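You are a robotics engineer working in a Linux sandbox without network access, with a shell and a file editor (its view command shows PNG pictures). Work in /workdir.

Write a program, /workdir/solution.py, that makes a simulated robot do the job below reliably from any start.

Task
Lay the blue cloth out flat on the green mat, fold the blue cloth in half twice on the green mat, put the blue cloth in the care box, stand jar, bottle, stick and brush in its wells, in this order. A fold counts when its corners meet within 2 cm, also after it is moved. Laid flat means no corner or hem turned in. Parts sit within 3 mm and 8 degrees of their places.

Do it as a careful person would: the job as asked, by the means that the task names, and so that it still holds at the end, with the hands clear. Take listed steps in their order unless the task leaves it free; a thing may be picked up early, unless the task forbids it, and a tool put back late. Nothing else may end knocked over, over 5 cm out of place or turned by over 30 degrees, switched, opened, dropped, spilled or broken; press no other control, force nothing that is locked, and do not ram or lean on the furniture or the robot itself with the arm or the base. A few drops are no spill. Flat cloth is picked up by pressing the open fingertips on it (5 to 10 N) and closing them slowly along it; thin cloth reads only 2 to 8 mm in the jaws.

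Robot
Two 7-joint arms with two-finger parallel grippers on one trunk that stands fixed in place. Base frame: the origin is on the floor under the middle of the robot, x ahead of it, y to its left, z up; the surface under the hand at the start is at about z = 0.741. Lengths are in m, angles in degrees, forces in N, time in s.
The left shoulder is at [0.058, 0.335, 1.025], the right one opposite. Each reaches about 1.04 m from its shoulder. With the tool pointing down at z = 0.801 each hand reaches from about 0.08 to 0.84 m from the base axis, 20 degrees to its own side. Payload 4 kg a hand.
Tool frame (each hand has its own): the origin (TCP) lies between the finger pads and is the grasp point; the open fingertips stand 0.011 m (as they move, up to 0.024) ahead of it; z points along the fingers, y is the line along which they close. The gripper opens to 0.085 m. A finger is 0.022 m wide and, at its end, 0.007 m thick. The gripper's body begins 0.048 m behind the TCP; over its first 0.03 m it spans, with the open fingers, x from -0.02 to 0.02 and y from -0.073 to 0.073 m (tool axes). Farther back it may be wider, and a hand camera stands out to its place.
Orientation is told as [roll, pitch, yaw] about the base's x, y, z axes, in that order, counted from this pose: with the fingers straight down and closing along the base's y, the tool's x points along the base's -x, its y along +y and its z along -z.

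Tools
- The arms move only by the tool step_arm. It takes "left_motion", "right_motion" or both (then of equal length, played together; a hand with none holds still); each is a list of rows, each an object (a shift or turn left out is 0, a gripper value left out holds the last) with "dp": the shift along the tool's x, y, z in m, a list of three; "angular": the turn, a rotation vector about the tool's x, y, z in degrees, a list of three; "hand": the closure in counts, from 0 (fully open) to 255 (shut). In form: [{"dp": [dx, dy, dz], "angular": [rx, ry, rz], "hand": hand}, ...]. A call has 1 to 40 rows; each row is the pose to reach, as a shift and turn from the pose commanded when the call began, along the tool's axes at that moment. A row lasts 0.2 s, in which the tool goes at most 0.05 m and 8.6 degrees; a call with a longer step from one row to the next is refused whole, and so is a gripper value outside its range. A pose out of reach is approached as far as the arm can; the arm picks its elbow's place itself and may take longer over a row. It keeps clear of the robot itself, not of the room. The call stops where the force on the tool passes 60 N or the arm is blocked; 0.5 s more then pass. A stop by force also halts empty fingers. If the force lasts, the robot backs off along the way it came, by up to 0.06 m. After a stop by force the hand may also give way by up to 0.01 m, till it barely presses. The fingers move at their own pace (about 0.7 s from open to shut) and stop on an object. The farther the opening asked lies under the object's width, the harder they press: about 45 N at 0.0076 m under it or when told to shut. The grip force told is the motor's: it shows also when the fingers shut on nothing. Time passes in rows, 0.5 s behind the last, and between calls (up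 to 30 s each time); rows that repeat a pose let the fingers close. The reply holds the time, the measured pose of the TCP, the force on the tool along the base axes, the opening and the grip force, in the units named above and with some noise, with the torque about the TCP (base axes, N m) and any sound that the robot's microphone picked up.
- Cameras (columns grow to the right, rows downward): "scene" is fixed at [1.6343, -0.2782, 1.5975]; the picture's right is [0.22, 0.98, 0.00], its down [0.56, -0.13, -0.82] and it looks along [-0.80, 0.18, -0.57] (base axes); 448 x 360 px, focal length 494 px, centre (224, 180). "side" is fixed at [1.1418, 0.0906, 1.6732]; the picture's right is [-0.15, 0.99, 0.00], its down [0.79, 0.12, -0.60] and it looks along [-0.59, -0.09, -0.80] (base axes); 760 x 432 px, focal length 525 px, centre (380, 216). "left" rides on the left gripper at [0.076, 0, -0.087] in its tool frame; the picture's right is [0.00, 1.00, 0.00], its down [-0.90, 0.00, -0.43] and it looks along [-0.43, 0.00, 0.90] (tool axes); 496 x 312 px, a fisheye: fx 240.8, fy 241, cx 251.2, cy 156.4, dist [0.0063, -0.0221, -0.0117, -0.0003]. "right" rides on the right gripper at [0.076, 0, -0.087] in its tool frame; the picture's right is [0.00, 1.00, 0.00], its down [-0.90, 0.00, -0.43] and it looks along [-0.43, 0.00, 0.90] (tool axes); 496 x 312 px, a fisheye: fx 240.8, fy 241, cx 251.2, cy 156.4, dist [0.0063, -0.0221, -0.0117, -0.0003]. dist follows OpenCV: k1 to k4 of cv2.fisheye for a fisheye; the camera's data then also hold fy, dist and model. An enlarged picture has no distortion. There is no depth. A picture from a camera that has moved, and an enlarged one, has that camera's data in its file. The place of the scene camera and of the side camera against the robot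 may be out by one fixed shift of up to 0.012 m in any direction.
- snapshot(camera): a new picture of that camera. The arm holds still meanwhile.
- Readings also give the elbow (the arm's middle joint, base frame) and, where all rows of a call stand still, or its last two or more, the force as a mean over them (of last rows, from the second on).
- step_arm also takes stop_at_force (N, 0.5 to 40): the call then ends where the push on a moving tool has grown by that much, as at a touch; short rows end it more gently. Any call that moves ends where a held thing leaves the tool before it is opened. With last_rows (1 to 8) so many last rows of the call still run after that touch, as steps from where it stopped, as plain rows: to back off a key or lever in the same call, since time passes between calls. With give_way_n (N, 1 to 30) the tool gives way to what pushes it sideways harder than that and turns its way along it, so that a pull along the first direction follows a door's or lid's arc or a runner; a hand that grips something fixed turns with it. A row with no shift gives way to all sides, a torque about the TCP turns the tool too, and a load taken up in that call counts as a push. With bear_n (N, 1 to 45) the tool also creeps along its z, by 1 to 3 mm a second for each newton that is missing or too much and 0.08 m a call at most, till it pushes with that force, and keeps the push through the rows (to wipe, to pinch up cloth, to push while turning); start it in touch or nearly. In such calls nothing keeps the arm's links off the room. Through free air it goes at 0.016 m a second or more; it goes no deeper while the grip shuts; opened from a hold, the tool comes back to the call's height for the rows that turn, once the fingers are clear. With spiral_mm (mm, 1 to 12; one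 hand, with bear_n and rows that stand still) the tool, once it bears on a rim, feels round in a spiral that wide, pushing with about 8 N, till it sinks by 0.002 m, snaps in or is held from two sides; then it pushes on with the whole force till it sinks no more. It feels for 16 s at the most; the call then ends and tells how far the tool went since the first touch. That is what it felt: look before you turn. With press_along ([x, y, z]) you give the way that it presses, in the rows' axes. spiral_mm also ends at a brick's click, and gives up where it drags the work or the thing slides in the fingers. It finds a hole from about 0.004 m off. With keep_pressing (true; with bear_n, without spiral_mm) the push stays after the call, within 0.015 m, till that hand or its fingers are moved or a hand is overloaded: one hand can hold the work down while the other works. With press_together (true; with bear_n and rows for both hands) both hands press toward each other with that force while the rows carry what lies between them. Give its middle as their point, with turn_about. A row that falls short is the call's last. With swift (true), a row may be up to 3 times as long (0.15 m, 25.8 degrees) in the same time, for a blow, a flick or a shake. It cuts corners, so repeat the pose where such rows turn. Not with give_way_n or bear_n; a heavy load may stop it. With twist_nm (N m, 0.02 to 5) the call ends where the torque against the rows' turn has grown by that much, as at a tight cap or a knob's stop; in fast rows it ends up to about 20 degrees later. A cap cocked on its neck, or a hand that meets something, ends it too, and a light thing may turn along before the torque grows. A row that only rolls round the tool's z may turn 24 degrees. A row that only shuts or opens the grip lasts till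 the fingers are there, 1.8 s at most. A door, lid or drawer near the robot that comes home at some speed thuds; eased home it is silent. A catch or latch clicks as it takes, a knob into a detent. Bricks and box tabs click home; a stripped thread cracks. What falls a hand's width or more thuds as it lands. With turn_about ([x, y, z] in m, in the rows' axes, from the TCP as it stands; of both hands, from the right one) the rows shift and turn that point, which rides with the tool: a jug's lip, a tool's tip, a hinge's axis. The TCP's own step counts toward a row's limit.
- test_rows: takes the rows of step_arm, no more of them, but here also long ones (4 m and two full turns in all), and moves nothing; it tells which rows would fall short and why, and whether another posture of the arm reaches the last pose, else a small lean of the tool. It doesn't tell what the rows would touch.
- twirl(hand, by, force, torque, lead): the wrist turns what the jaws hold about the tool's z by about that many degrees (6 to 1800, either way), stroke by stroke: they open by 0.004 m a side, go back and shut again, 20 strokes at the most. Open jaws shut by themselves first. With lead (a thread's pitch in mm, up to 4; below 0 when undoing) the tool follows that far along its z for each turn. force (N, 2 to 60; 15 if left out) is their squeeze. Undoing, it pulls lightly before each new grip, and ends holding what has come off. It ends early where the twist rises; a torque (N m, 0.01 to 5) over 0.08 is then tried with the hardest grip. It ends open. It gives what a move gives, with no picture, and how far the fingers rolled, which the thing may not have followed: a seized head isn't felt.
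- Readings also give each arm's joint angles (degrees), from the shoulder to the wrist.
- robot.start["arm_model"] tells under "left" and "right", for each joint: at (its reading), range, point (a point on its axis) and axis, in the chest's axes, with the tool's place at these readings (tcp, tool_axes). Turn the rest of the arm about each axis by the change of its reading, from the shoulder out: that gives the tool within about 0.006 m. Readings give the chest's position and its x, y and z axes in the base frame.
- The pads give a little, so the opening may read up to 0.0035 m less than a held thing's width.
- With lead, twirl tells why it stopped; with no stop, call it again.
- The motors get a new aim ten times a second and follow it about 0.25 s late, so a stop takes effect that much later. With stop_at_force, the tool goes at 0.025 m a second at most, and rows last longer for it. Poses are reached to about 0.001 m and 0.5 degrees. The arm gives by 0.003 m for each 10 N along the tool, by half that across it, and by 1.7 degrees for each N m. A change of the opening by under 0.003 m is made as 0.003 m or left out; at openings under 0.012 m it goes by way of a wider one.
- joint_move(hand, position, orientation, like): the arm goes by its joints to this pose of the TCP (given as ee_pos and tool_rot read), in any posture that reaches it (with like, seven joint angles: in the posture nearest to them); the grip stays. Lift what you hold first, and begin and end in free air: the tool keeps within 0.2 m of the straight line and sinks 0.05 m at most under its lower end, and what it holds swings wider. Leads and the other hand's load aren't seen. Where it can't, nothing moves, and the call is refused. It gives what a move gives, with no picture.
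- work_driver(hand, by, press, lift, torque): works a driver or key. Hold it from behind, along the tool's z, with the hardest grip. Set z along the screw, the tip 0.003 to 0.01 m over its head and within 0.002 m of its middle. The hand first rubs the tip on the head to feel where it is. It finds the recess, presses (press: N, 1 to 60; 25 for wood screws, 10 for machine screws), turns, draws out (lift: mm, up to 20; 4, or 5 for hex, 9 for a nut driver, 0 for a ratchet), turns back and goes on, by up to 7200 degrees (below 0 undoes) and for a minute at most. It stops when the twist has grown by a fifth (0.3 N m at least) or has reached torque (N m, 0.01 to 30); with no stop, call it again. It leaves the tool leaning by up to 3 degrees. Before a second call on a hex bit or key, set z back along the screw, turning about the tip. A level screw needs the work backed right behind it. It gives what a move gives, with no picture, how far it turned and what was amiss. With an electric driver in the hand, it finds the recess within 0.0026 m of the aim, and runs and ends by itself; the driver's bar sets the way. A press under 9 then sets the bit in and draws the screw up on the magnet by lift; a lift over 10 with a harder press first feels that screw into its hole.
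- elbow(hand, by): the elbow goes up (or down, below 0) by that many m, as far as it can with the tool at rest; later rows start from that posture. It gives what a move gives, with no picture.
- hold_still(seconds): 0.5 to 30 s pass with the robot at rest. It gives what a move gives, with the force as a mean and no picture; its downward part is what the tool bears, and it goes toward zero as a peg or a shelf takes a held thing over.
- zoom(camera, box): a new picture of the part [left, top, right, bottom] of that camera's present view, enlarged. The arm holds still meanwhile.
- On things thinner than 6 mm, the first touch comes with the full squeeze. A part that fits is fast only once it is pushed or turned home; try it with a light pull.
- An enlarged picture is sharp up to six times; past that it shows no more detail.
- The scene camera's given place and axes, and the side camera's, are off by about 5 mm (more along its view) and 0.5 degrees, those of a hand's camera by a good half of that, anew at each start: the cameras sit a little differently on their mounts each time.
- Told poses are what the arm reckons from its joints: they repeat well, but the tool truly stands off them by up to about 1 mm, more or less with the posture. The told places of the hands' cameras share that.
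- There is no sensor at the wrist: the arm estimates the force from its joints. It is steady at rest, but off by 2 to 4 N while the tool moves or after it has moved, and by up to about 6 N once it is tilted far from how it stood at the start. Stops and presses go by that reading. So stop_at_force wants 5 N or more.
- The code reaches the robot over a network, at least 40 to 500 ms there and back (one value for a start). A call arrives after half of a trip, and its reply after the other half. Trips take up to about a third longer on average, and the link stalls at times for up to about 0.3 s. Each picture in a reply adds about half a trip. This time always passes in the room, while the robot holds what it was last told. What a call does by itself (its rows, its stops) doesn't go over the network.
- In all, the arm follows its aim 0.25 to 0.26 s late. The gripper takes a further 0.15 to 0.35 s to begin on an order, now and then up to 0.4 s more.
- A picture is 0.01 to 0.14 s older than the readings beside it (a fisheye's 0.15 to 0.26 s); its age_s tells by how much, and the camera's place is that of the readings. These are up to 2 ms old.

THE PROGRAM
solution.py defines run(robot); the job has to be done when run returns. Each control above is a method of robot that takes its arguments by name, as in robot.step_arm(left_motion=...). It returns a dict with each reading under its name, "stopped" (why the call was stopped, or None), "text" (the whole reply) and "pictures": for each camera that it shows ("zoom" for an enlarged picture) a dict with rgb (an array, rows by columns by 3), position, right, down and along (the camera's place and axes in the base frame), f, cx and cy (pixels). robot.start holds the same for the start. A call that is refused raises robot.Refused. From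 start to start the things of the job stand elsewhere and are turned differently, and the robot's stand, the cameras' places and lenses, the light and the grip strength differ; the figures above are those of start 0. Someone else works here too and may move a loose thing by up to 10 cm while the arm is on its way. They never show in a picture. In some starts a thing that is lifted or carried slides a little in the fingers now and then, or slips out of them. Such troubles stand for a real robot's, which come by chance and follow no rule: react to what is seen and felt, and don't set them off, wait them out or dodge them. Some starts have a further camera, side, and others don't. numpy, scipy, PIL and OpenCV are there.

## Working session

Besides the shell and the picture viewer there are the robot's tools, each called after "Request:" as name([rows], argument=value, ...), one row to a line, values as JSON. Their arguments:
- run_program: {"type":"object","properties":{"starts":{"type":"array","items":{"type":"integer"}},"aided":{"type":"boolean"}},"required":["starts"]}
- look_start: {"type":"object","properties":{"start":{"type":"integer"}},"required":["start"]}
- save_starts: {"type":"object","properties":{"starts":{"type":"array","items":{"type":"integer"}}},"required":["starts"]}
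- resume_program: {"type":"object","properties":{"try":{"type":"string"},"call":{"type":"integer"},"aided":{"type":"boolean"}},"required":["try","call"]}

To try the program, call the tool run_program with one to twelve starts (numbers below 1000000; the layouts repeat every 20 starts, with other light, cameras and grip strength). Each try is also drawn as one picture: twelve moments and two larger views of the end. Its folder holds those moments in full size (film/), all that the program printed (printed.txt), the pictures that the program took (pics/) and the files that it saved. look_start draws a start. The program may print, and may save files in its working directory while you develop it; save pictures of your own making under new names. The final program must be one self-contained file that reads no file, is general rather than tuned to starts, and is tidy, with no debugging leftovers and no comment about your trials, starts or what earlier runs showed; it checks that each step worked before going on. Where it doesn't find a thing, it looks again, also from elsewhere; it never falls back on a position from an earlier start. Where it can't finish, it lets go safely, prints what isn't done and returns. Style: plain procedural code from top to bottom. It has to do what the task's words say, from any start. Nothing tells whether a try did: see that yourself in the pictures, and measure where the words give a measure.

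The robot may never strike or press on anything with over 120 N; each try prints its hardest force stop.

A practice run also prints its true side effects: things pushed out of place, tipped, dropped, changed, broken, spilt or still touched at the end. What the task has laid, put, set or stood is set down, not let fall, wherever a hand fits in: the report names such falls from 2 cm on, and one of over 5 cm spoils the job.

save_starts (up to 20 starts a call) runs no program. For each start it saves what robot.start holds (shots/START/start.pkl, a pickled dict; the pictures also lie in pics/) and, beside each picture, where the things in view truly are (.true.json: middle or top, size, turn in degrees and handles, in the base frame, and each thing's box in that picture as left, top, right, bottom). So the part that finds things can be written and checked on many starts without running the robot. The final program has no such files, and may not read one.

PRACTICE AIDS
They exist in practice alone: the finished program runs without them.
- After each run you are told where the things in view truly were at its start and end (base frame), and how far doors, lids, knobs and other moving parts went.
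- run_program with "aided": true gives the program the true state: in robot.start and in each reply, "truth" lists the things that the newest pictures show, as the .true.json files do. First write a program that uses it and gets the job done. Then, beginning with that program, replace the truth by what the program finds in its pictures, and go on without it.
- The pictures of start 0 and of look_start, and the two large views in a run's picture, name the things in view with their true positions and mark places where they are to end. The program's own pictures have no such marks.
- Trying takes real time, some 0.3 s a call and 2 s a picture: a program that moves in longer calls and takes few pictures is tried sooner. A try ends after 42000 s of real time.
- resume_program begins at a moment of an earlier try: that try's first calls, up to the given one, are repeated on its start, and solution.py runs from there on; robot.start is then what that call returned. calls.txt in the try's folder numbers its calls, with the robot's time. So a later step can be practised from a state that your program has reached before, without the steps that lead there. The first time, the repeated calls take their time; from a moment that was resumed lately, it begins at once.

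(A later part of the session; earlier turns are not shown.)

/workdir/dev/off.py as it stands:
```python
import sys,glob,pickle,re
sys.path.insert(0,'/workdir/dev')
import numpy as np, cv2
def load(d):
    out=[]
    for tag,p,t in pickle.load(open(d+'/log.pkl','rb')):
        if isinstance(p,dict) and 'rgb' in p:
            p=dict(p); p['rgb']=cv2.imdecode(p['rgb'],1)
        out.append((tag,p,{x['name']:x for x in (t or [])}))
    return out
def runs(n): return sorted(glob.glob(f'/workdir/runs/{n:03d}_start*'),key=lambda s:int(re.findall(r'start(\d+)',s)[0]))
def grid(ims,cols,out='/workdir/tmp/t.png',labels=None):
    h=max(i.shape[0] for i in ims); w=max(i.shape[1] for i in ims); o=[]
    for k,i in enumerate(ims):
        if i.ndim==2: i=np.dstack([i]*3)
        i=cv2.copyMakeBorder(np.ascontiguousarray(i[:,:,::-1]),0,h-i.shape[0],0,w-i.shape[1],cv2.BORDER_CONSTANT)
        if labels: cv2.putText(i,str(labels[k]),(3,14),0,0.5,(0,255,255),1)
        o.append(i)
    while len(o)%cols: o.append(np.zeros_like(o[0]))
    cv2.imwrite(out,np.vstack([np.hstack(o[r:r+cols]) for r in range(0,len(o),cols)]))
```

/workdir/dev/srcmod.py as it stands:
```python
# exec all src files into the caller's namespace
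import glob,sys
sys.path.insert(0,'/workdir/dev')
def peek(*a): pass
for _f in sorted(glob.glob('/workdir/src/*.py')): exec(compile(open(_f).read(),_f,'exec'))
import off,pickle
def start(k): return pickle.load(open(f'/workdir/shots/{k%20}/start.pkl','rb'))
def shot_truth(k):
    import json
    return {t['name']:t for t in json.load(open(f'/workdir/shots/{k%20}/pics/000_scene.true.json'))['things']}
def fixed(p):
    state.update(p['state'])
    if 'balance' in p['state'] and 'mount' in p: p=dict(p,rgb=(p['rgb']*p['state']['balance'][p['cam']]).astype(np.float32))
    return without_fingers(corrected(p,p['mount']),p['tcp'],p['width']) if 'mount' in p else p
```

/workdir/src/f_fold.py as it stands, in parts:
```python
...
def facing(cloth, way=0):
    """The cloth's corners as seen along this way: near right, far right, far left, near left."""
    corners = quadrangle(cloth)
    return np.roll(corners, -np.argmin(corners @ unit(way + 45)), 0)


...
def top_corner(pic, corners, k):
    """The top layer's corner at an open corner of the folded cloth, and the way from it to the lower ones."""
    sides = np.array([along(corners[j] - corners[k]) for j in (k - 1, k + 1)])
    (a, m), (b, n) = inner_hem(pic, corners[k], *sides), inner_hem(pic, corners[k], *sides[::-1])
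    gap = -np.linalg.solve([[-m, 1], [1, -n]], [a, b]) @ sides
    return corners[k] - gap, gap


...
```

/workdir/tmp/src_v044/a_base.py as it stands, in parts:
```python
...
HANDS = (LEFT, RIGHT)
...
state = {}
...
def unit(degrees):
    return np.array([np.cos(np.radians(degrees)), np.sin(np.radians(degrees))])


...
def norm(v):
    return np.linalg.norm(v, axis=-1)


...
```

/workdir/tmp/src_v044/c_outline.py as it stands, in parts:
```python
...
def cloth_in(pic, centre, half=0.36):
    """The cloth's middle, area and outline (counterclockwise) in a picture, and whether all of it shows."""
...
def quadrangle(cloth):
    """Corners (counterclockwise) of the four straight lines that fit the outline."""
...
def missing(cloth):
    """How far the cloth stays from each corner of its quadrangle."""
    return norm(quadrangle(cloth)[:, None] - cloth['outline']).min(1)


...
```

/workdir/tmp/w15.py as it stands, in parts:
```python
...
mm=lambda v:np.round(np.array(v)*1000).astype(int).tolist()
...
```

```bash
cd /workdir; cat > tmp/w20.py <<'EOF'
# outline features of every doubled and quartered cloth against the truth
import sys,re,ast,glob,pickle; sys.path.insert(0,'/workdir/dev')
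from srcmod import *
out=[]
for n in sys.argv[1:]:
  for d in sorted(glob.glob(f'/workdir/runs/{int(n):03d}_start*')):
    L=off.load(d); S=open(d+'/steps.txt').read().splitlines()
    for name,times in(('fold_once/slip_off',1),('fold_twice/slip_off',2)):
        ts=[float(l.split()[1]) for l in S if name in l or (times==1 and 'fold_once/slip' in l)]
        seen=set()
        for t in ts:
            x=next((x for x in L if 'look_at_cloth' in x[0] and x[1].get('model')!='fisheye' and x[1]['cam'] in HANDS and x[1]['time']>t),None)
            if x is None or x[1]['time'] in seen or 'blue cloth' not in x[2]: continue
            seen.add(x[1]['time']); p=fixed(x[1]); C=np.array(x[2]['blue cloth']['own_corners'])
            c=cloth_in(p,np.array(x[2]['blue cloth']['centre'][:2]))
            if c: out.append((d[-11:],times,C,c,state['table']))
pickle.dump(out,open('/workdir/tmp/folds.pkl','wb')); print(len(out))
EOF
python3 tmp/w20.py 39 43 44 45 46; cat > tmp/w21.py <<'EOF'
import sys,pickle; sys.path.insert(0,'/workdir/dev')
from srcmod import *
rows=[]; mm=lambda v:' '.join(f'{x*1000:4.0f}' for x in np.ravel(v))
for name,times,C,c,tb in pickle.load(open('/workdir/tmp/folds.pkl','rb')):
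    if times!=int(sys.argv[1]): continue
    state['table']=tb; D=np.sort(norm(C[:,None]-C[None])[np.triu_indices(4,1)]); err=D[1] if times==1 else D[-1]
    q=facing(c,45*(times-1)); sides=norm(q-np.roll(q,1,0))
    tops=[norm(top_corner(c['pic'],q,k)[1]) for k in ((1,2) if times==1 else (1,))]
    rows.append((err,f"{name} {err*1000:3.0f} | {mm(sides)} |{mm(np.roll(missing(c),-np.argmin(quadrangle(c)@unit(45*times))))} | top {mm(tops)} | area {c['area']*1e4:.0f}"))
for r in sorted(rows): print(r[1])
EOF
python3 tmp/w21.py 1; echo; python3 tmp/w21.py 2
```

```text
105
044_start56   2 |  322  159  319  158 |   2    3    5    1 | top    0    0 | area 515
046_start96   3 |  315  161  321  157 |   1    5    6    1 | top    0    0 | area 511
044_start54   4 |  317  159  320  157 |   2    5    3    1 | top    0    0 | area 511
046_start98   4 |  317  160  319  158 |   2    3    3    1 | top    0    0 | area 514
045_start67   5 |  315  159  321  157 |   2    5    4    1 | top    0    0 | area 510
045_start71   5 |  319  162  322  157 |   1    6    4    2 | top    0    0 | area 518
043_start59   5 |  316  158  321  159 |   2    4    8    1 | top    0    0 | area 510
046_start82   5 |  317  160  321  157 |   1    4    4    0 | top    0    0 | area 514
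044_start53   6 |  319  159  320  158 |   2    5    3    1 | top    0    0 | area 514
043_start51   6 |  317  160  319  155 |   0    5    4    3 | top    0    0 | area 508
043_start58   7 |  316  160  324  160 |   2    3    5    2 | top    0    0 | area 519
046_start95   7 |  315  160  321  157 |   2    5    3    2 | top    0    0 | area 512
043_start53   7 |  320  159  322  157 |   3    5    4    8 | top    0    0 | area 513
044_start47   7 |  316  159  320  158 |   2    4    4    1 | top    0    0 | area 510
043_start56   7 |  314  160  321  157 |   2    5    4    1 | top    0    0 | area 510
039_start40   8 |  316  160  324  157 |   2    6    4    2 | top    0    0 | area 515
043_start55   8 |  318  160  321  156 |   2    5    2    0 | top    0    0 | area 512
046_start90   8 |  315  160  323  158 |   2    7    5    1 | top    0    0 | area 514
046_start86   8 |  318  161  321  157 |   2    5    4    1 | top    0    0 | area 514
043_start57   8 |  319  160  323  159 |   2    4    3    1 | top    0    0 | area 519
045_start65   8 |  314  161  324  157 |   2    8    3    0 | top    0    0 | area 513
039_start48   8 |  318  161  324  156 |   2    8    3    2 | top    0    0 | area 516
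46_start102   9 |  317  160  323  156 |   1    4    4    0 | top    0    0 | area 512
039_start42   9 |  320  160  320  158 |   2    3    3    2 | top    0    0 | area 516
046_start89   9 |  317  161  324  157 |   1    4    3    1 | top    0    0 | area 517
046_start94   9 |  316  160  324  159 |   2    4    3    1 | top    0    0 | area 516
043_start46   9 |  319  158  323  159 |   2    5    4    2 | top    0    0 | area 515
044_start52   9 |  317  160  324  157 |   2    5    8    1 | top    0    0 | area 514
045_start64  10 |  316  161  323  155 |   2    7    3    1 | top    0    0 | area 513
044_start49  10 |  316  160  322  157 |   2    4    3    1 | top    0    0 | area 513
045_start69  10 |  315  161  324  155 |   2    4    3    2 | top    0    0 | area 512
045_start63  10 |  320  161  324  157 |   2    5    2    2 | top    0    0 | area 518
045_start60  10 |  318  159  325  156 |   2    9    7    2 | top    0    0 | area 514
039_start45  11 |  315  161  326  158 |   2    5    4    2 | top    0    0 | area 519
039_start43  11 |  320  160  323  159 |   1    9    3    2 | top    0    0 | area 519
043_start47  11 |  318  159  324  158 |   0    7    4    1 | top    0    0 | area 515
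046_start81  12 |  314  150  324  161 |   1    4    4    1 | top    0    0 | area 504
039_start41  12 |  318  160  325  158 |   2    8    4    2 | top    0    0 | area 517
043_start49  12 |  319  158  327  158 |   9    9    7    2 | top    0    0 | area 513
043_start44  12 |  317  162  322  156 |   4    5    3    4 | top    0    0 | area 515
039_start50  12 |  315  159  325  155 |   2   10    4    3 | top    0    0 | area 509
044_start43  13 |  319  159  324  157 |   1    7    2    2 | top    0    0 | area 517
045_start68  14 |  317  160  325  157 |   1    9    3    1 | top    0    0 | area 514
044_start44  15 |  320  162  325  156 |   1    5   12    2 | top    0    0 | area 518
044_start50  15 |  316  159  323  155 |   3   10    9    0 | top    0    0 | area 508
045_start62  19 |  320  160  328  158 |   2    3   14    5 | top    0   10 | area 520
043_start49  24 |  320  160  335  150 |   0    7   18    1 | top    0   16 | area 513
045_start78  25 |  318  161  333  155 |   2    8   21    1 | top    0   14 | area 515
046_start92  26 |  318  160  323  150 |   3    4    4    1 | top    0   40 | area 505
044_start58  28 |  311  160  337  158 |   1   12   23    1 | top    0   14 | area 517
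045_start61  31 |  318  161  340  157 |   1    7   25    1 | top    0   17 | area 523
044_start46  33 |  313  160  324  152 |   2    6   12   15 | top    0   27 | area 497
043_start46  38 |  310  159  339  161 |   2    8   26    2 | top    0   17 | area 519
046_start84  38 |  318  156  321  167 |   2    4    4    2 | top    0   34 | area 526

043_start59   6 |  160  163  162  167 |   4    5    5    1 | top    0 | area 269
046_start82   6 |  164  162  160  166 |  11    2    3    3 | top    0 | area 268
046_start98   8 |  160  161  164  166 |   3    1    4    2 | top    6 | area 269
043_start46   8 |  159  164  160  163 |   4    2    4    2 | top    0 | area 264
045_start64   9 |  161  164  163  165 |   5    3    4    1 | top    0 | area 269
046_start86   9 |  160  163  164  166 |   5    3    5    3 | top    0 | area 270
044_start54  10 |  158  162  165  168 |   3    1    5    3 | top    6 | area 270
043_start57  10 |  163  165  162  166 |   5    1    2    2 | top    6 | area 272
044_start56  10 |  159  165  165  168 |   4    3    6    2 | top    6 | area 273
045_start71  10 |  157  164  163  167 |   2    4    4    2 | top    6 | area 267
046_start95  10 |  162  165  161  164 |   5    1    2    3 | top    0 | area 269
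045_start67  11 |  157  166  168  166 |   6    3    8    1 | top    5 | area 273
039_start40  11 |  161  162  166  167 |   2    2    5    1 | top    8 | area 273
044_start52  11 |  159  163  163  168 |   7    6    5    2 | top    0 | area 268
045_start65  11 |  159  163  164  166 |   9    2    3    2 | top    9 | area 268
46_start102  11 |  160  165  161  165 |   6    2    3    2 | top    5 | area 268
039_start42  12 |  161  164  162  166 |   5    2    3    2 | top    7 | area 270
044_start43  13 |  160  166  163  163 |   8    2    3    3 | top    0 | area 268
043_start55  13 |  158  165  165  168 |   6    1    6    3 | top    6 | area 273
044_start49  13 |  161  162  164  168 |   4    2    6    1 | top    7 | area 271
043_start47  13 |  160  165  162  164 |   5    3    3    1 | top    9 | area 269
044_start47  13 |  161  163  161  166 |   4    1    4    2 | top    5 | area 268
043_start51  13 |  157  160  167  167 |   4    2    6    3 | top    0 | area 268
045_start63  13 |  160  163  164  166 |   4    1    4    2 | top    8 | area 270
046_start96  13 |  159  163  164  168 |   7    3    4    2 | top   10 | area 269
045_start60  13 |  163  147  162  169 |   1    6    4    5 | top   12 | area 261
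043_start56  14 |  159  166  164  164 |   9    4    5    2 | top    6 | area 269
039_start45  14 |  160  162  165  168 |   3    1    4    3 | top   13 | area 272
045_start69  15 |  161  162  163  170 |   6    1    3    3 | top    9 | area 272
043_start53  15 |  157  167  169  166 |   6    3   12    2 | top   11 | area 274
043_start58  15 |  159  158  164  169 |   2    1    3    3 | top   12 | area 267
039_start50  16 |  160  162  164  165 |  13    2    3    2 | top    5 | area 268
045_start68  16 |  161  155  164  170 |   1    4    4    4 | top   13 | area 266
044_start53  17 |  157  166  168  170 |   6    2    6    4 | top   13 | area 276
046_start94  18 |  153  168  173  170 |   7    4   10    3 | top   12 | area 277
039_start43  19 |  162  170  165  166 |  11    2    4    2 | top   16 | area 276
039_start48  20 |  160  157  165  169 |   3    5    2    4 | top   21 | area 268
039_start41  22 |  159  156  172  173 |   3    2    7    3 | top   13 | area 275
046_start90  23 |  156  161  167  167 |   2    5    6    1 | top   23 | area 268
043_start44  24 |  162  159  165  167 |   1   12    2    3 | top   20 | area 269
046_start92  27 |  158  159  167  164 |   4    3    5    3 | top   23 | area 266
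046_start81  33 |  156  163  168  174 |   2    4   11    5 | top    0 | area 275
046_start84  33 |  157  162  174  165 |   4    3    2    1 | top   30 | area 275
046_start89  33 |  158  160  158  169 |  11    3    4    6 | top   18 | area 262
043_start49  35 |  156  155  164  167 |   4    4    5   10 | top    4 | area 259
044_start50  37 |  157  176  175  163 |   4   22    4    1 | top   23 | area 279
045_start62  37 |  160  168  170  166 |  10    5    9    3 | top   26 | area 276
045_start78  47 |  155  177  169  168 |  19   11   12    4 | top   36 | area 277
044_start44  47 |  150  163  160  168 |   9    6    6    5 | top   54 | area 257
044_start46  63 |  161  169  183  163 |  10    3   26    7 | top   15 | area 277
045_start61  73 |  179  162  136  163 |  28    7   37    5 | top    0 | area 233
```

```bash
cd /workdir; wc -l src/*.py; cat src/a_base.py src/j_run.py
```

```text
  391 src/a_base.py
   93 src/b_survey.py
  158 src/c_outline.py
  196 src/d_handle.py
  175 src/e_spread.py
  212 src/f_fold.py
  165 src/g_discs.py
   91 src/h_box.py
  250 src/i_things.py
   89 src/j_run.py
 1820 total
"""Spread a cloth on the mat, fold it twice, put it in the care box and stand four things in the box's wells.

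A pose is [x, y, z, heading, lean x, lean y]: the place of the shut fingertips, the direction in which the
hand's camera stands out, and the way the fingers point off the vertical, in degrees.
"""
import cv2
import numpy as np
from scipy import ndimage
from scipy.optimize import least_squares
from scipy.spatial.transform import Rotation

LEFT, RIGHT = 'left', 'right'
HANDS = (LEFT, RIGHT)
SIGN = {LEFT: 1, RIGHT: -1}
DOWN = np.diag([-1.0, 1.0, -1.0])
FULL = 0.085                                # widest opening
TIP = 0.024                                 # shut fingertips ahead of the TCP
WRIST = 0.334                               # wrist behind the fingertips
NEAREST, FARTHEST = 0.31, 0.712             # wrist from the shoulder
UPPER_ARM, FOREARM = 0.42, 0.314
EASY = [0, 25, 0, 85, 0, 80, 0]             # joint angles far from all their ends
CAMERA = np.array([0.076, 0.0, -0.087])     # hand camera in the tool frame
SIGHT = np.array([-0.233, 0.0, 0.972])      # middle of the part of its view that the fingers leave free
BULK = np.array([[0, 0, 0.005, 0.03], [0, 0.04, -0.05, 0.035], [0, -0.04, -0.05, 0.035], [*CAMERA, 0.035],
                 [0, 0, -0.12, 0.05], [0, 0, -0.2, 0.06], [0, 0, -0.31, 0.09]])     # balls that hold a hand
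PATIENCE = 1500                             # seconds after which the cloth is given up

state = {}


class Trouble(Exception):
    """The job cannot go on."""


# ---------------------------------------------------------------- geometry

def unit(degrees):
    return np.array([np.cos(np.radians(degrees)), np.sin(np.radians(degrees))])


def angle(v):
    return np.degrees(np.arctan2(v[1], v[0]))


def wrap(degrees):
    return (degrees + 180) % 360 - 180


def norm(v):
    return np.linalg.norm(v, axis=-1)


def along(v):
    return v / max(norm(v), 1e-9)


def square_to(v):
    """The vector turned left by a right angle."""
    return np.array([-v[1], v[0]])


def above(xy, height=0.0):
    return np.array([xy[0], xy[1], state['table'] + height])


def shifted(q, *delta):
    return q + np.r_[delta, np.zeros(6 - len(delta))]


def tilt(lean):
    return Rotation.from_rotvec([lean[1], -lean[0], 0], degrees=True).as_matrix()


def frame(q):
    return tilt(q[4:]) @ Rotation.from_euler('z', q[3] + 180, degrees=True).as_matrix() @ DOWN


def backed(q, distance):
    return shifted(q, *(-distance * frame(q)[:, 2]))


def other_than(hand):
    return LEFT if hand == RIGHT else RIGHT


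def nearer_hand(place):
    return LEFT if place[1] > 0.08 else RIGHT


def shoulder(hand):
    return state['chest'] + [0.058, 0.335 * SIGN[hand], 0]


def bearing(hand, p):
    return angle(np.asarray(p)[:2] - shoulder(hand)[:2])


def stretch(hand, q):
    return norm(backed(q, WRIST)[:3] - shoulder(hand))


def make_pose(hand, tip, heading, lean=(0, 0)):
    """The pose, with its heading counted the way the wrist can turn."""
    out = bearing(hand, tip)
    return np.array([*tip, out + wrap(heading - out), *lean], float)


def reaching(hand, tip, heading, lean=(0, 0)):
    """The pose, leaning toward or away from the shoulder as far as the arm's reach asks."""
    q = make_pose(hand, tip, heading, lean)
    out = unit(bearing(hand, tip))
    for _ in range(70):
        if within_reach(hand, q):
            break
        q[4:] += out if stretch(hand, q) >= FARTHEST else -out
    return q


def raised(hand, q, height):
    return np.r_[q[:2], q[2] + height, q[3], reaching(hand, q[:3] + [0, 0, height], q[3], q[4:])[4:]]


def within_reach(hand, q):
    """Whether the arm reaches the pose with its elbow well ahead of the shoulder."""
    wrist = backed(q, WRIST)[:3] - shoulder(hand)
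    far = norm(wrist)
    return NEAREST < far < FARTHEST and np.radians(10) < np.arccos(wrist[2] / far) - np.arccos(
        (UPPER_ARM ** 2 + far ** 2 - FOREARM ** 2) / (2 * UPPER_ARM * far))


def apart(poses):
    """Whether both hands can be at these poses at once."""
    if any(q is None for q in poses.values()):
        return False
    left, right = (backed(poses[hand], TIP)[:3] + BULK[:, :3] @ frame(poses[hand]).T for hand in HANDS)
    room = norm(left[:, None] - right) - BULK[:, 3] - BULK[:, 3:]
    return room.min() > 0.02 and abs(wrap(angle(left[0] - right[0]) - 90)) < 108


# ---------------------------------------------------------------- motion

def call(name, **arguments):
    reply = getattr(state['robot'], name)(**arguments)
    if 'left_ee_pos' in reply:
        state['now'] = reply
    return reply


def reading(hand, name):
    return state['now'][f'{hand}_{name}']


def tool(hand):
    axes = Rotation.from_euler('xyz', reading(hand, 'tool_rot'), degrees=True).as_matrix() @ DOWN
    return np.array(reading(hand, 'ee_pos'), float), axes


def pose(hand):
    tcp, axes = tool(hand)
    z = axes[:, 2]
    lean = along(z[:2]) * np.degrees(np.arctan2(norm(z[:2]), -z[2]))
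    rough = bearing(hand, tcp) - SIGN[hand] * (8 + reading(hand, 'joint angles')[6])
    heading = rough + wrap(angle(tilt(lean).T @ axes[:, 0]) - rough)
    return np.array([*(tcp + TIP * z), heading, *lean])


def counts(width):
    return int(np.clip(round(255 * (1 - width / FULL)), 0, 255))


def tips_ahead(width):
    """How far the fingertips stand ahead of the TCP at this opening."""
    return np.interp(width, [0, 0.03, 0.05, 0.07, FULL], [TIP, 0.0232, 0.0208, 0.0163, 0.011])


def step(paths, widths=None, **options):
    """One call of step_arm; paths and widths give each hand's poses and openings row by row."""
    for hand, path in paths.items():
        tcp, axes = tool(hand)
        rows = []
        for i, q in enumerate(path):
            turn = Rotation.from_matrix(axes.T @ frame(q)).as_rotvec(degrees=True)
            rows.append({'dp': (axes.T @ (backed(q, TIP)[:3] - tcp)).tolist(), 'angular': turn.tolist()})
            if widths and hand in widths:
                rows[-1]['hand'] = counts(widths[hand][i])
        options[hand + '_motion'] = rows
    return call('step_arm', **options)


def move(ways, speed=0.22, spin=40, grip=None, settle=0, **options):
    """Take the hands through their lists of poses together; tells whether they got to the end."""
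    ways = {hand: np.vstack([pose(hand), *way]) for hand, way in ways.items()}
    legs = [np.diff(way, axis=0) for way in ways.values()]
    times = np.max([np.maximum(norm(leg[:, :3]) / speed, norm(leg[:, 3:]) / spin) for leg in legs], axis=0)
    marks = np.r_[0, np.cumsum(np.maximum(times, 1e-3))]
    count = int(np.ceil(marks[-1] / 0.2)) + 1
    pace = np.ones(count)
    pace[[0, -1]] = 0.5
    clock = np.r_[np.cumsum(pace) / pace.sum(), np.ones(settle)] * marks[-1]
    paths = {hand: np.array([np.interp(clock, marks, column) for column in way.T]).T for hand, way in ways.items()}
    if speed > 0.22 or spin > 40:
        options['swift'] = True
    for done in range(0, len(clock), 40):
        part = {hand: path[done:done + 40] for hand, path in paths.items()}
        reply = step(part, {hand: [width] * 40 for hand, width in (grip or {}).items()}, **options)
        peek(reply)
        if reply['stopped'] and 'left the tool' in reply['stopped']:
            gaps = sum(norm((path - pose(hand)) * [1, 1, 1, 0.004, 0.004, 0.004]) for hand, path in part.items())
            rest = {hand: path[min(done + np.argmin(gaps) + 1, len(path) - 1):] for hand, path in paths.items()}
            return move(rest, speed, spin, grip, **options)
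        if reply['stopped'] or any('out of reach' in key for key in reply):
            return False
    return True


def go(hand, *way, grip=None, **options):
    return move({hand: way}, grip=None if grip is None else {hand: grip}, **options)


def swivel(hand):
    """How far the elbow has swung outward from its highest place."""
    line = along(backed(pose(hand), WRIST)[:3] - shoulder(hand))
    side, elbow = along(np.cross([0, 0, 1], line)), reading(hand, 'elbow') - shoulder(hand)
    return SIGN[hand] * angle([elbow @ np.cross(line, side), elbow @ side])


def raise_elbows(hands):
    """Turning a hand swings its elbow; keep both clear of each other, and the right one of the wall."""
    for hand in 2 * list(hands):
        if not -40 < swivel(hand) < (16 if hand == RIGHT else 40):
            call('elbow', hand=hand, by=0.3)


def unwind(hand):
    """Bring an arm that is stuck to its rest pose by way of its joints."""
    lift([hand], 0.08)
    tcp = backed(rest_pose(hand), TIP)[:3]
    peek('say', 'unwind', hand, reading(hand, 'joint angles'))
    try:
        call('joint_move', hand=hand, position=tcp.tolist(), orientation=[0, 0, 180], like=EASY)
    except state['robot'].Refused:
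        go(hand, raised(hand, shifted(pose(hand), 0, 0.1 * SIGN[hand]), 0.05))


def travel(goals, grip=None, settle=0, height=0.16):
    """Brisk move of empty hands through free air, at least so high above the table on the way."""
    if RIGHT in goals and goals[RIGHT][1] < state['mat'][1] - 0.22 and goals[RIGHT][3] > pose(RIGHT)[3] + 35:
        travel({**goals, RIGHT: reaching(RIGHT, above(state['mat'] - 0.12, 0.18), goals[RIGHT][3])}, grip)
    for attempt in range(2):
        for hand in goals:
            if attempt or abs(reading(hand, 'joint angles')[0]) > 130:
                unwind(hand)
        raise_elbows(goals)
        ways = {}
        for hand, goal in goals.items():
            start = pose(hand)
            far = norm(goal[:2] - start[:2]) > 0.03 or abs(goal[3] - start[3]) > 15
            lifts = [max(0, state['table'] + height - q[2]) if far else 0 for q in (start, goal)]
            ways[hand] = [raised(hand, start, lifts[0]), raised(hand, goal, lifts[1]), goal]
        if move(ways, speed=0.33, spin=80, grip=grip, settle=settle):
            return True
    return False


def lift(hands, height, speed=0.12, **options):
    return move({hand: [raised(hand, pose(hand), height)] for hand in hands}, speed=speed, **options)


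def set_grip(hands, width):
    step({hand: [pose(hand)] for hand in hands}, {hand: [width] for hand in hands})


def rest_pose(hand):
    """Beside the work and above everything on the table."""
    if hand == LEFT:
        return reaching(LEFT, above([0.48, 0.42], 0.26), 0)
    return reaching(RIGHT, above([0.48, state['mat'][1] - 0.38], 0.26), np.clip(pose(RIGHT)[3], -90, 0))


def holding(hand):
    """Whether the fingers are shut on cloth."""
    return 0.0006 < reading(hand, 'grip_width') < 0.012


# ---------------------------------------------------------------- cameras

def project(pic, points):
    d = np.asarray(points, float) - pic['position']
    x, y, z = d @ pic['right'], d @ pic['down'], d @ pic['along']
    if pic.get('model') == 'fisheye':
        r = np.hypot(x, y) + 1e-12
        theta = np.arctan2(r, z)
        scale = np.where(theta < 1.2, theta * np.polyval([*pic['dist'][::-1], 1], theta ** 2), 1e3) / r
    else:
        scale = 1 / np.maximum(z, 1e-4)
    return np.stack([pic['cx'] + pic['f'] * x * scale, pic['cy'] + pic.get('fy', pic['f']) * y * scale], -1)


def colours(pic, points):
    """The colours in which a two-dimensional array of points shows; black outside the picture."""
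    uv = project(pic, points).astype(np.float32)
    return cv2.remap(pic['rgb'], uv[..., 0], uv[..., 1], cv2.INTER_LINEAR).astype(np.float32)


def grid(centre, half, pitch):
    """Square array of places round a centre; rows run along x and columns along y."""
    ticks = np.arange(-round(half / pitch), round(half / pitch) + 1) * pitch
    return np.stack(np.meshgrid(centre[0] + ticks, centre[1] + ticks, indexing='ij'), -1)


def plan(pic, places, height=0.0):
    """The picture as it falls on the level plane so high above the table."""
    return colours(pic, np.dstack([places, np.full(places.shape[:2], state['table'] + height)]))


def corrected(pic, error):
    """A hand camera's picture with the error of its mount (shift and turn, in tool axes) taken out."""
    axes = pic['axes']
    turn = Rotation.from_rotvec(axes @ error[3:]).as_matrix()
    return {**pic, 'position': pic['position'] + axes @ error[:3],
            **{name: turn @ pic[name] for name in ('right', 'down', 'along')}}


def without_fingers(pic, tcp, width):
    """The picture with the hand's own fingers blacked out."""
    rgb, end = pic['rgb'].copy(), tips_ahead(width) + 0.001
    for side in (-1, 1):
        points = [[x * half, side * y, z] for x in (-1, 1) for half, y, z in (
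            (0.012, width / 2 - 0.001, end), (0.012, width / 2 + 0.009, end), (0.015, width / 2 + 0.022, end - 0.04),
            (0.02, width / 4, -0.06), (0.02, 0.075, -0.06))]
        corners = project(pic, tcp + points @ pic['axes'].T)
        cv2.fillConvexPoly(rgb, cv2.convexHull(corners.astype(np.int32)), (0, 0, 0))
    return {**pic, 'rgb': rgb}


def hand_picture(hand, pic):
    """A hand camera's picture with its colours balanced, overexposed blue restored and its place corrected."""
    tcp, axes = tool(hand)
    rgb = (pic['rgb'] * state['balance'][hand]).astype(np.float32)
    clipped = (pic['rgb'][..., 2] > 245) & (pic['rgb'][..., 0] < 240)
    rgb[clipped, 2] = np.maximum(rgb[clipped, 2], 1.25 * rgb[clipped, 1])
    pic = corrected({**pic, 'axes': axes, 'rgb': rgb}, state['mount'][hand])
    return without_fingers(pic, tcp, reading(hand, 'grip_width'))


def snapshot(camera):
    pic = call('snapshot', camera=camera)['pictures'][camera]
    return hand_picture(camera, pic) if camera in HANDS else pic


def close_up(hand, target, radius):
    """Enlarged picture from a hand's camera of the ball round the target."""
    tcp, axes = tool(hand)
    lens = {**state['lens'][hand], 'position': tcp + axes @ CAMERA, 'right': axes @ [0, 1, 0],
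            'down': axes @ [-0.902, 0, -0.431], 'along': axes @ [-0.431, 0, 0.902]}
    rows, columns = lens['rgb'].shape[:2]
    half = min(lens['f'] * np.arctan(radius / norm(target - lens['position'])), rows / 2)
    u, v = np.clip(project(lens, target), half, [columns - half, rows - half])
    box = [int(u - half), int(v - half), int(u + half), int(v + half)]
    return hand_picture(hand, call('zoom', camera=hand, box=box)['pictures']['zoom'])


def look_pose(hand, target, distance, heading=None, slant=(0, 0)):
    """Pose from which the hand's camera looks down on the target, at no more slant than asked or needed."""
    out = bearing(hand, target)
    heading = out if heading is None else heading
    q = make_pose(hand, target, heading, 13.5 * unit(heading) + slant)
    for _ in range(50):
        q[:3] = target - frame(q) @ (CAMERA + SIGHT * distance - [0, 0, TIP])
        if within_reach(hand, q):
            break
        q[4:] += unit(out) if stretch(hand, q) >= FARTHEST else -unit(out)
    return q


def green(rgb):
    r, g, b = np.moveaxis(rgb + 1, -1, 0)
    return (g > 1.15 * r) & (g > 1.06 * b) & (g > 25)


def blue(rgb):
    r, g, b = np.moveaxis(cv2.GaussianBlur(rgb, (0, 0), 0.8) + 1, -1, 0)
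    return (b > 1.25 * r) & (b > 1.03 * g) & (b > 45)


def largest(mask):
    labels, count = ndimage.label(ndimage.binary_opening(mask, iterations=2))
    if count == 0:
        return labels > 0
    return ndimage.binary_fill_holes(labels == 1 + np.argmax(np.bincount(labels.ravel())[1:]))


# ---------------------------------------------------------------- the job

def folded(cloth, times, tolerance=0.02):
    """Whether the outline is that of the cloth folded so many times."""
    if times == 0:
        return lies_flat(cloth, 0.021)
    corners = facing(cloth)
    sides = norm(corners - np.roll(corners, 1, 0)) - HEM / 2 * np.array([2, 1, 2, 1] if times == 1 else [1] * 4)
    return np.abs(sides).max() < tolerance and missing(cloth).max() < tolerance - 0.004


def lies_stowed(cloth):
    """Whether the folded cloth lies within the walls of its compartment."""
    middle, out = compartment()
    return folded(cloth, 2) and np.abs((cloth['outline'] - middle) @ np.array([out, square_to(out)]).T).max() < 0.106


def fetch_back(cloth):
    """Pinch up a cloth that lies badly in or on the box and bring it back to the mat."""
    for attempt in range(3):
        middle, out = compartment()
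        if cloth['outline'][:, 1].min() > middle[1] + 0.11:
            return
        place = well_inside(cloth, middle if ground(cloth['middle']) else cloth['middle'], 0.03 + 0.01 * attempt)
        q = touch_pose(RIGHT, place, angle(out))
        if q is not None and pinch({RIGHT: shifted(q, 0, 0, ground(place))}):
            go(RIGHT, reaching(RIGHT, above(place, 0.36), angle(out)), speed=0.1)
        let_go()
        cloth = look_at_cloth()


def put_cloth_away():
    """Lay the cloth flat, fold it twice and stow it; begin again where a step has spoilt it."""
    cloth, folds, attempt = spread_cloth(), 0, 0
    while attempt < 8:
        if folds == 0:
            fold_once(cloth)
        elif folds == 1:
            fold_twice(cloth)
        else:
            stow_cloth(cloth, attempt)
        let_go()
        cloth = look_at_cloth(radius=(0.21, 0.15, 0.16)[folds])
        peek('cloth', cloth); peek('quarter', above(state['cloth']), 0.14); peek('say', 'FOLDS', folds, cloth_truth())
        times, gap, attempt = min(folds + 1, 2), 0, attempt + 1
        if folded(cloth, times, 0.04):
            boxed = ground(cloth['middle']) > 0
            cloth, gap = square_up(cloth, times, 0 if times == 1 else angle(compartment()[1]) + 90 if boxed else 45)
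        if folds == 2 and gap < 0.022 and lies_stowed(cloth):
            return
        if folds < 2 and gap < 0.022 and folded(cloth, times):
            folds, attempt = times, 0
        elif gap >= 0.022 or not folded(cloth, folds) or np.abs(cloth['outline'] - state['mat']).max() > state['mat size']:
            fetch_back(cloth)
            cloth, folds, attempt = spread_cloth(), 0, 0
    raise Trouble('the cloth could not be folded and stowed')


def withdraw():
    """Set down what the hands hold and take them clear of the work."""
    for hand in HANDS:
        if any(has(hand, name) for name in THINGS) and reading(hand, 'grip_force') > 5:
            go(hand, shifted(pose(hand), 0, 0, state['table'] - pose(hand)[2]), speed=0.025, stop_at_force=6)
            set_grip([hand], reading(hand, 'grip_width') + 0.012)
            lift([hand], 0.08)
    let_go()
    travel({hand: rest_pose(hand) for hand in HANDS}, grip={hand: FULL for hand in HANDS})


def run(robot):
    begin(robot)
    to_do = ['blue cloth', *THINGS]
    try:
        survey_mat()
        survey_box()
        find_cloth()
        put_cloth_away()
        to_do.remove('blue cloth')
        check_box()
        for name in THINGS:
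            stand_in_well(name)
            to_do.remove(name)
    except (Trouble, robot.Refused) as trouble:
        print(f'Stopped: {trouble}. Not in the box: {", ".join(to_do)}.')
    try:
        withdraw()
    except robot.Refused as refusal:
        print(f'The hands could not be taken clear: {refusal}')
```

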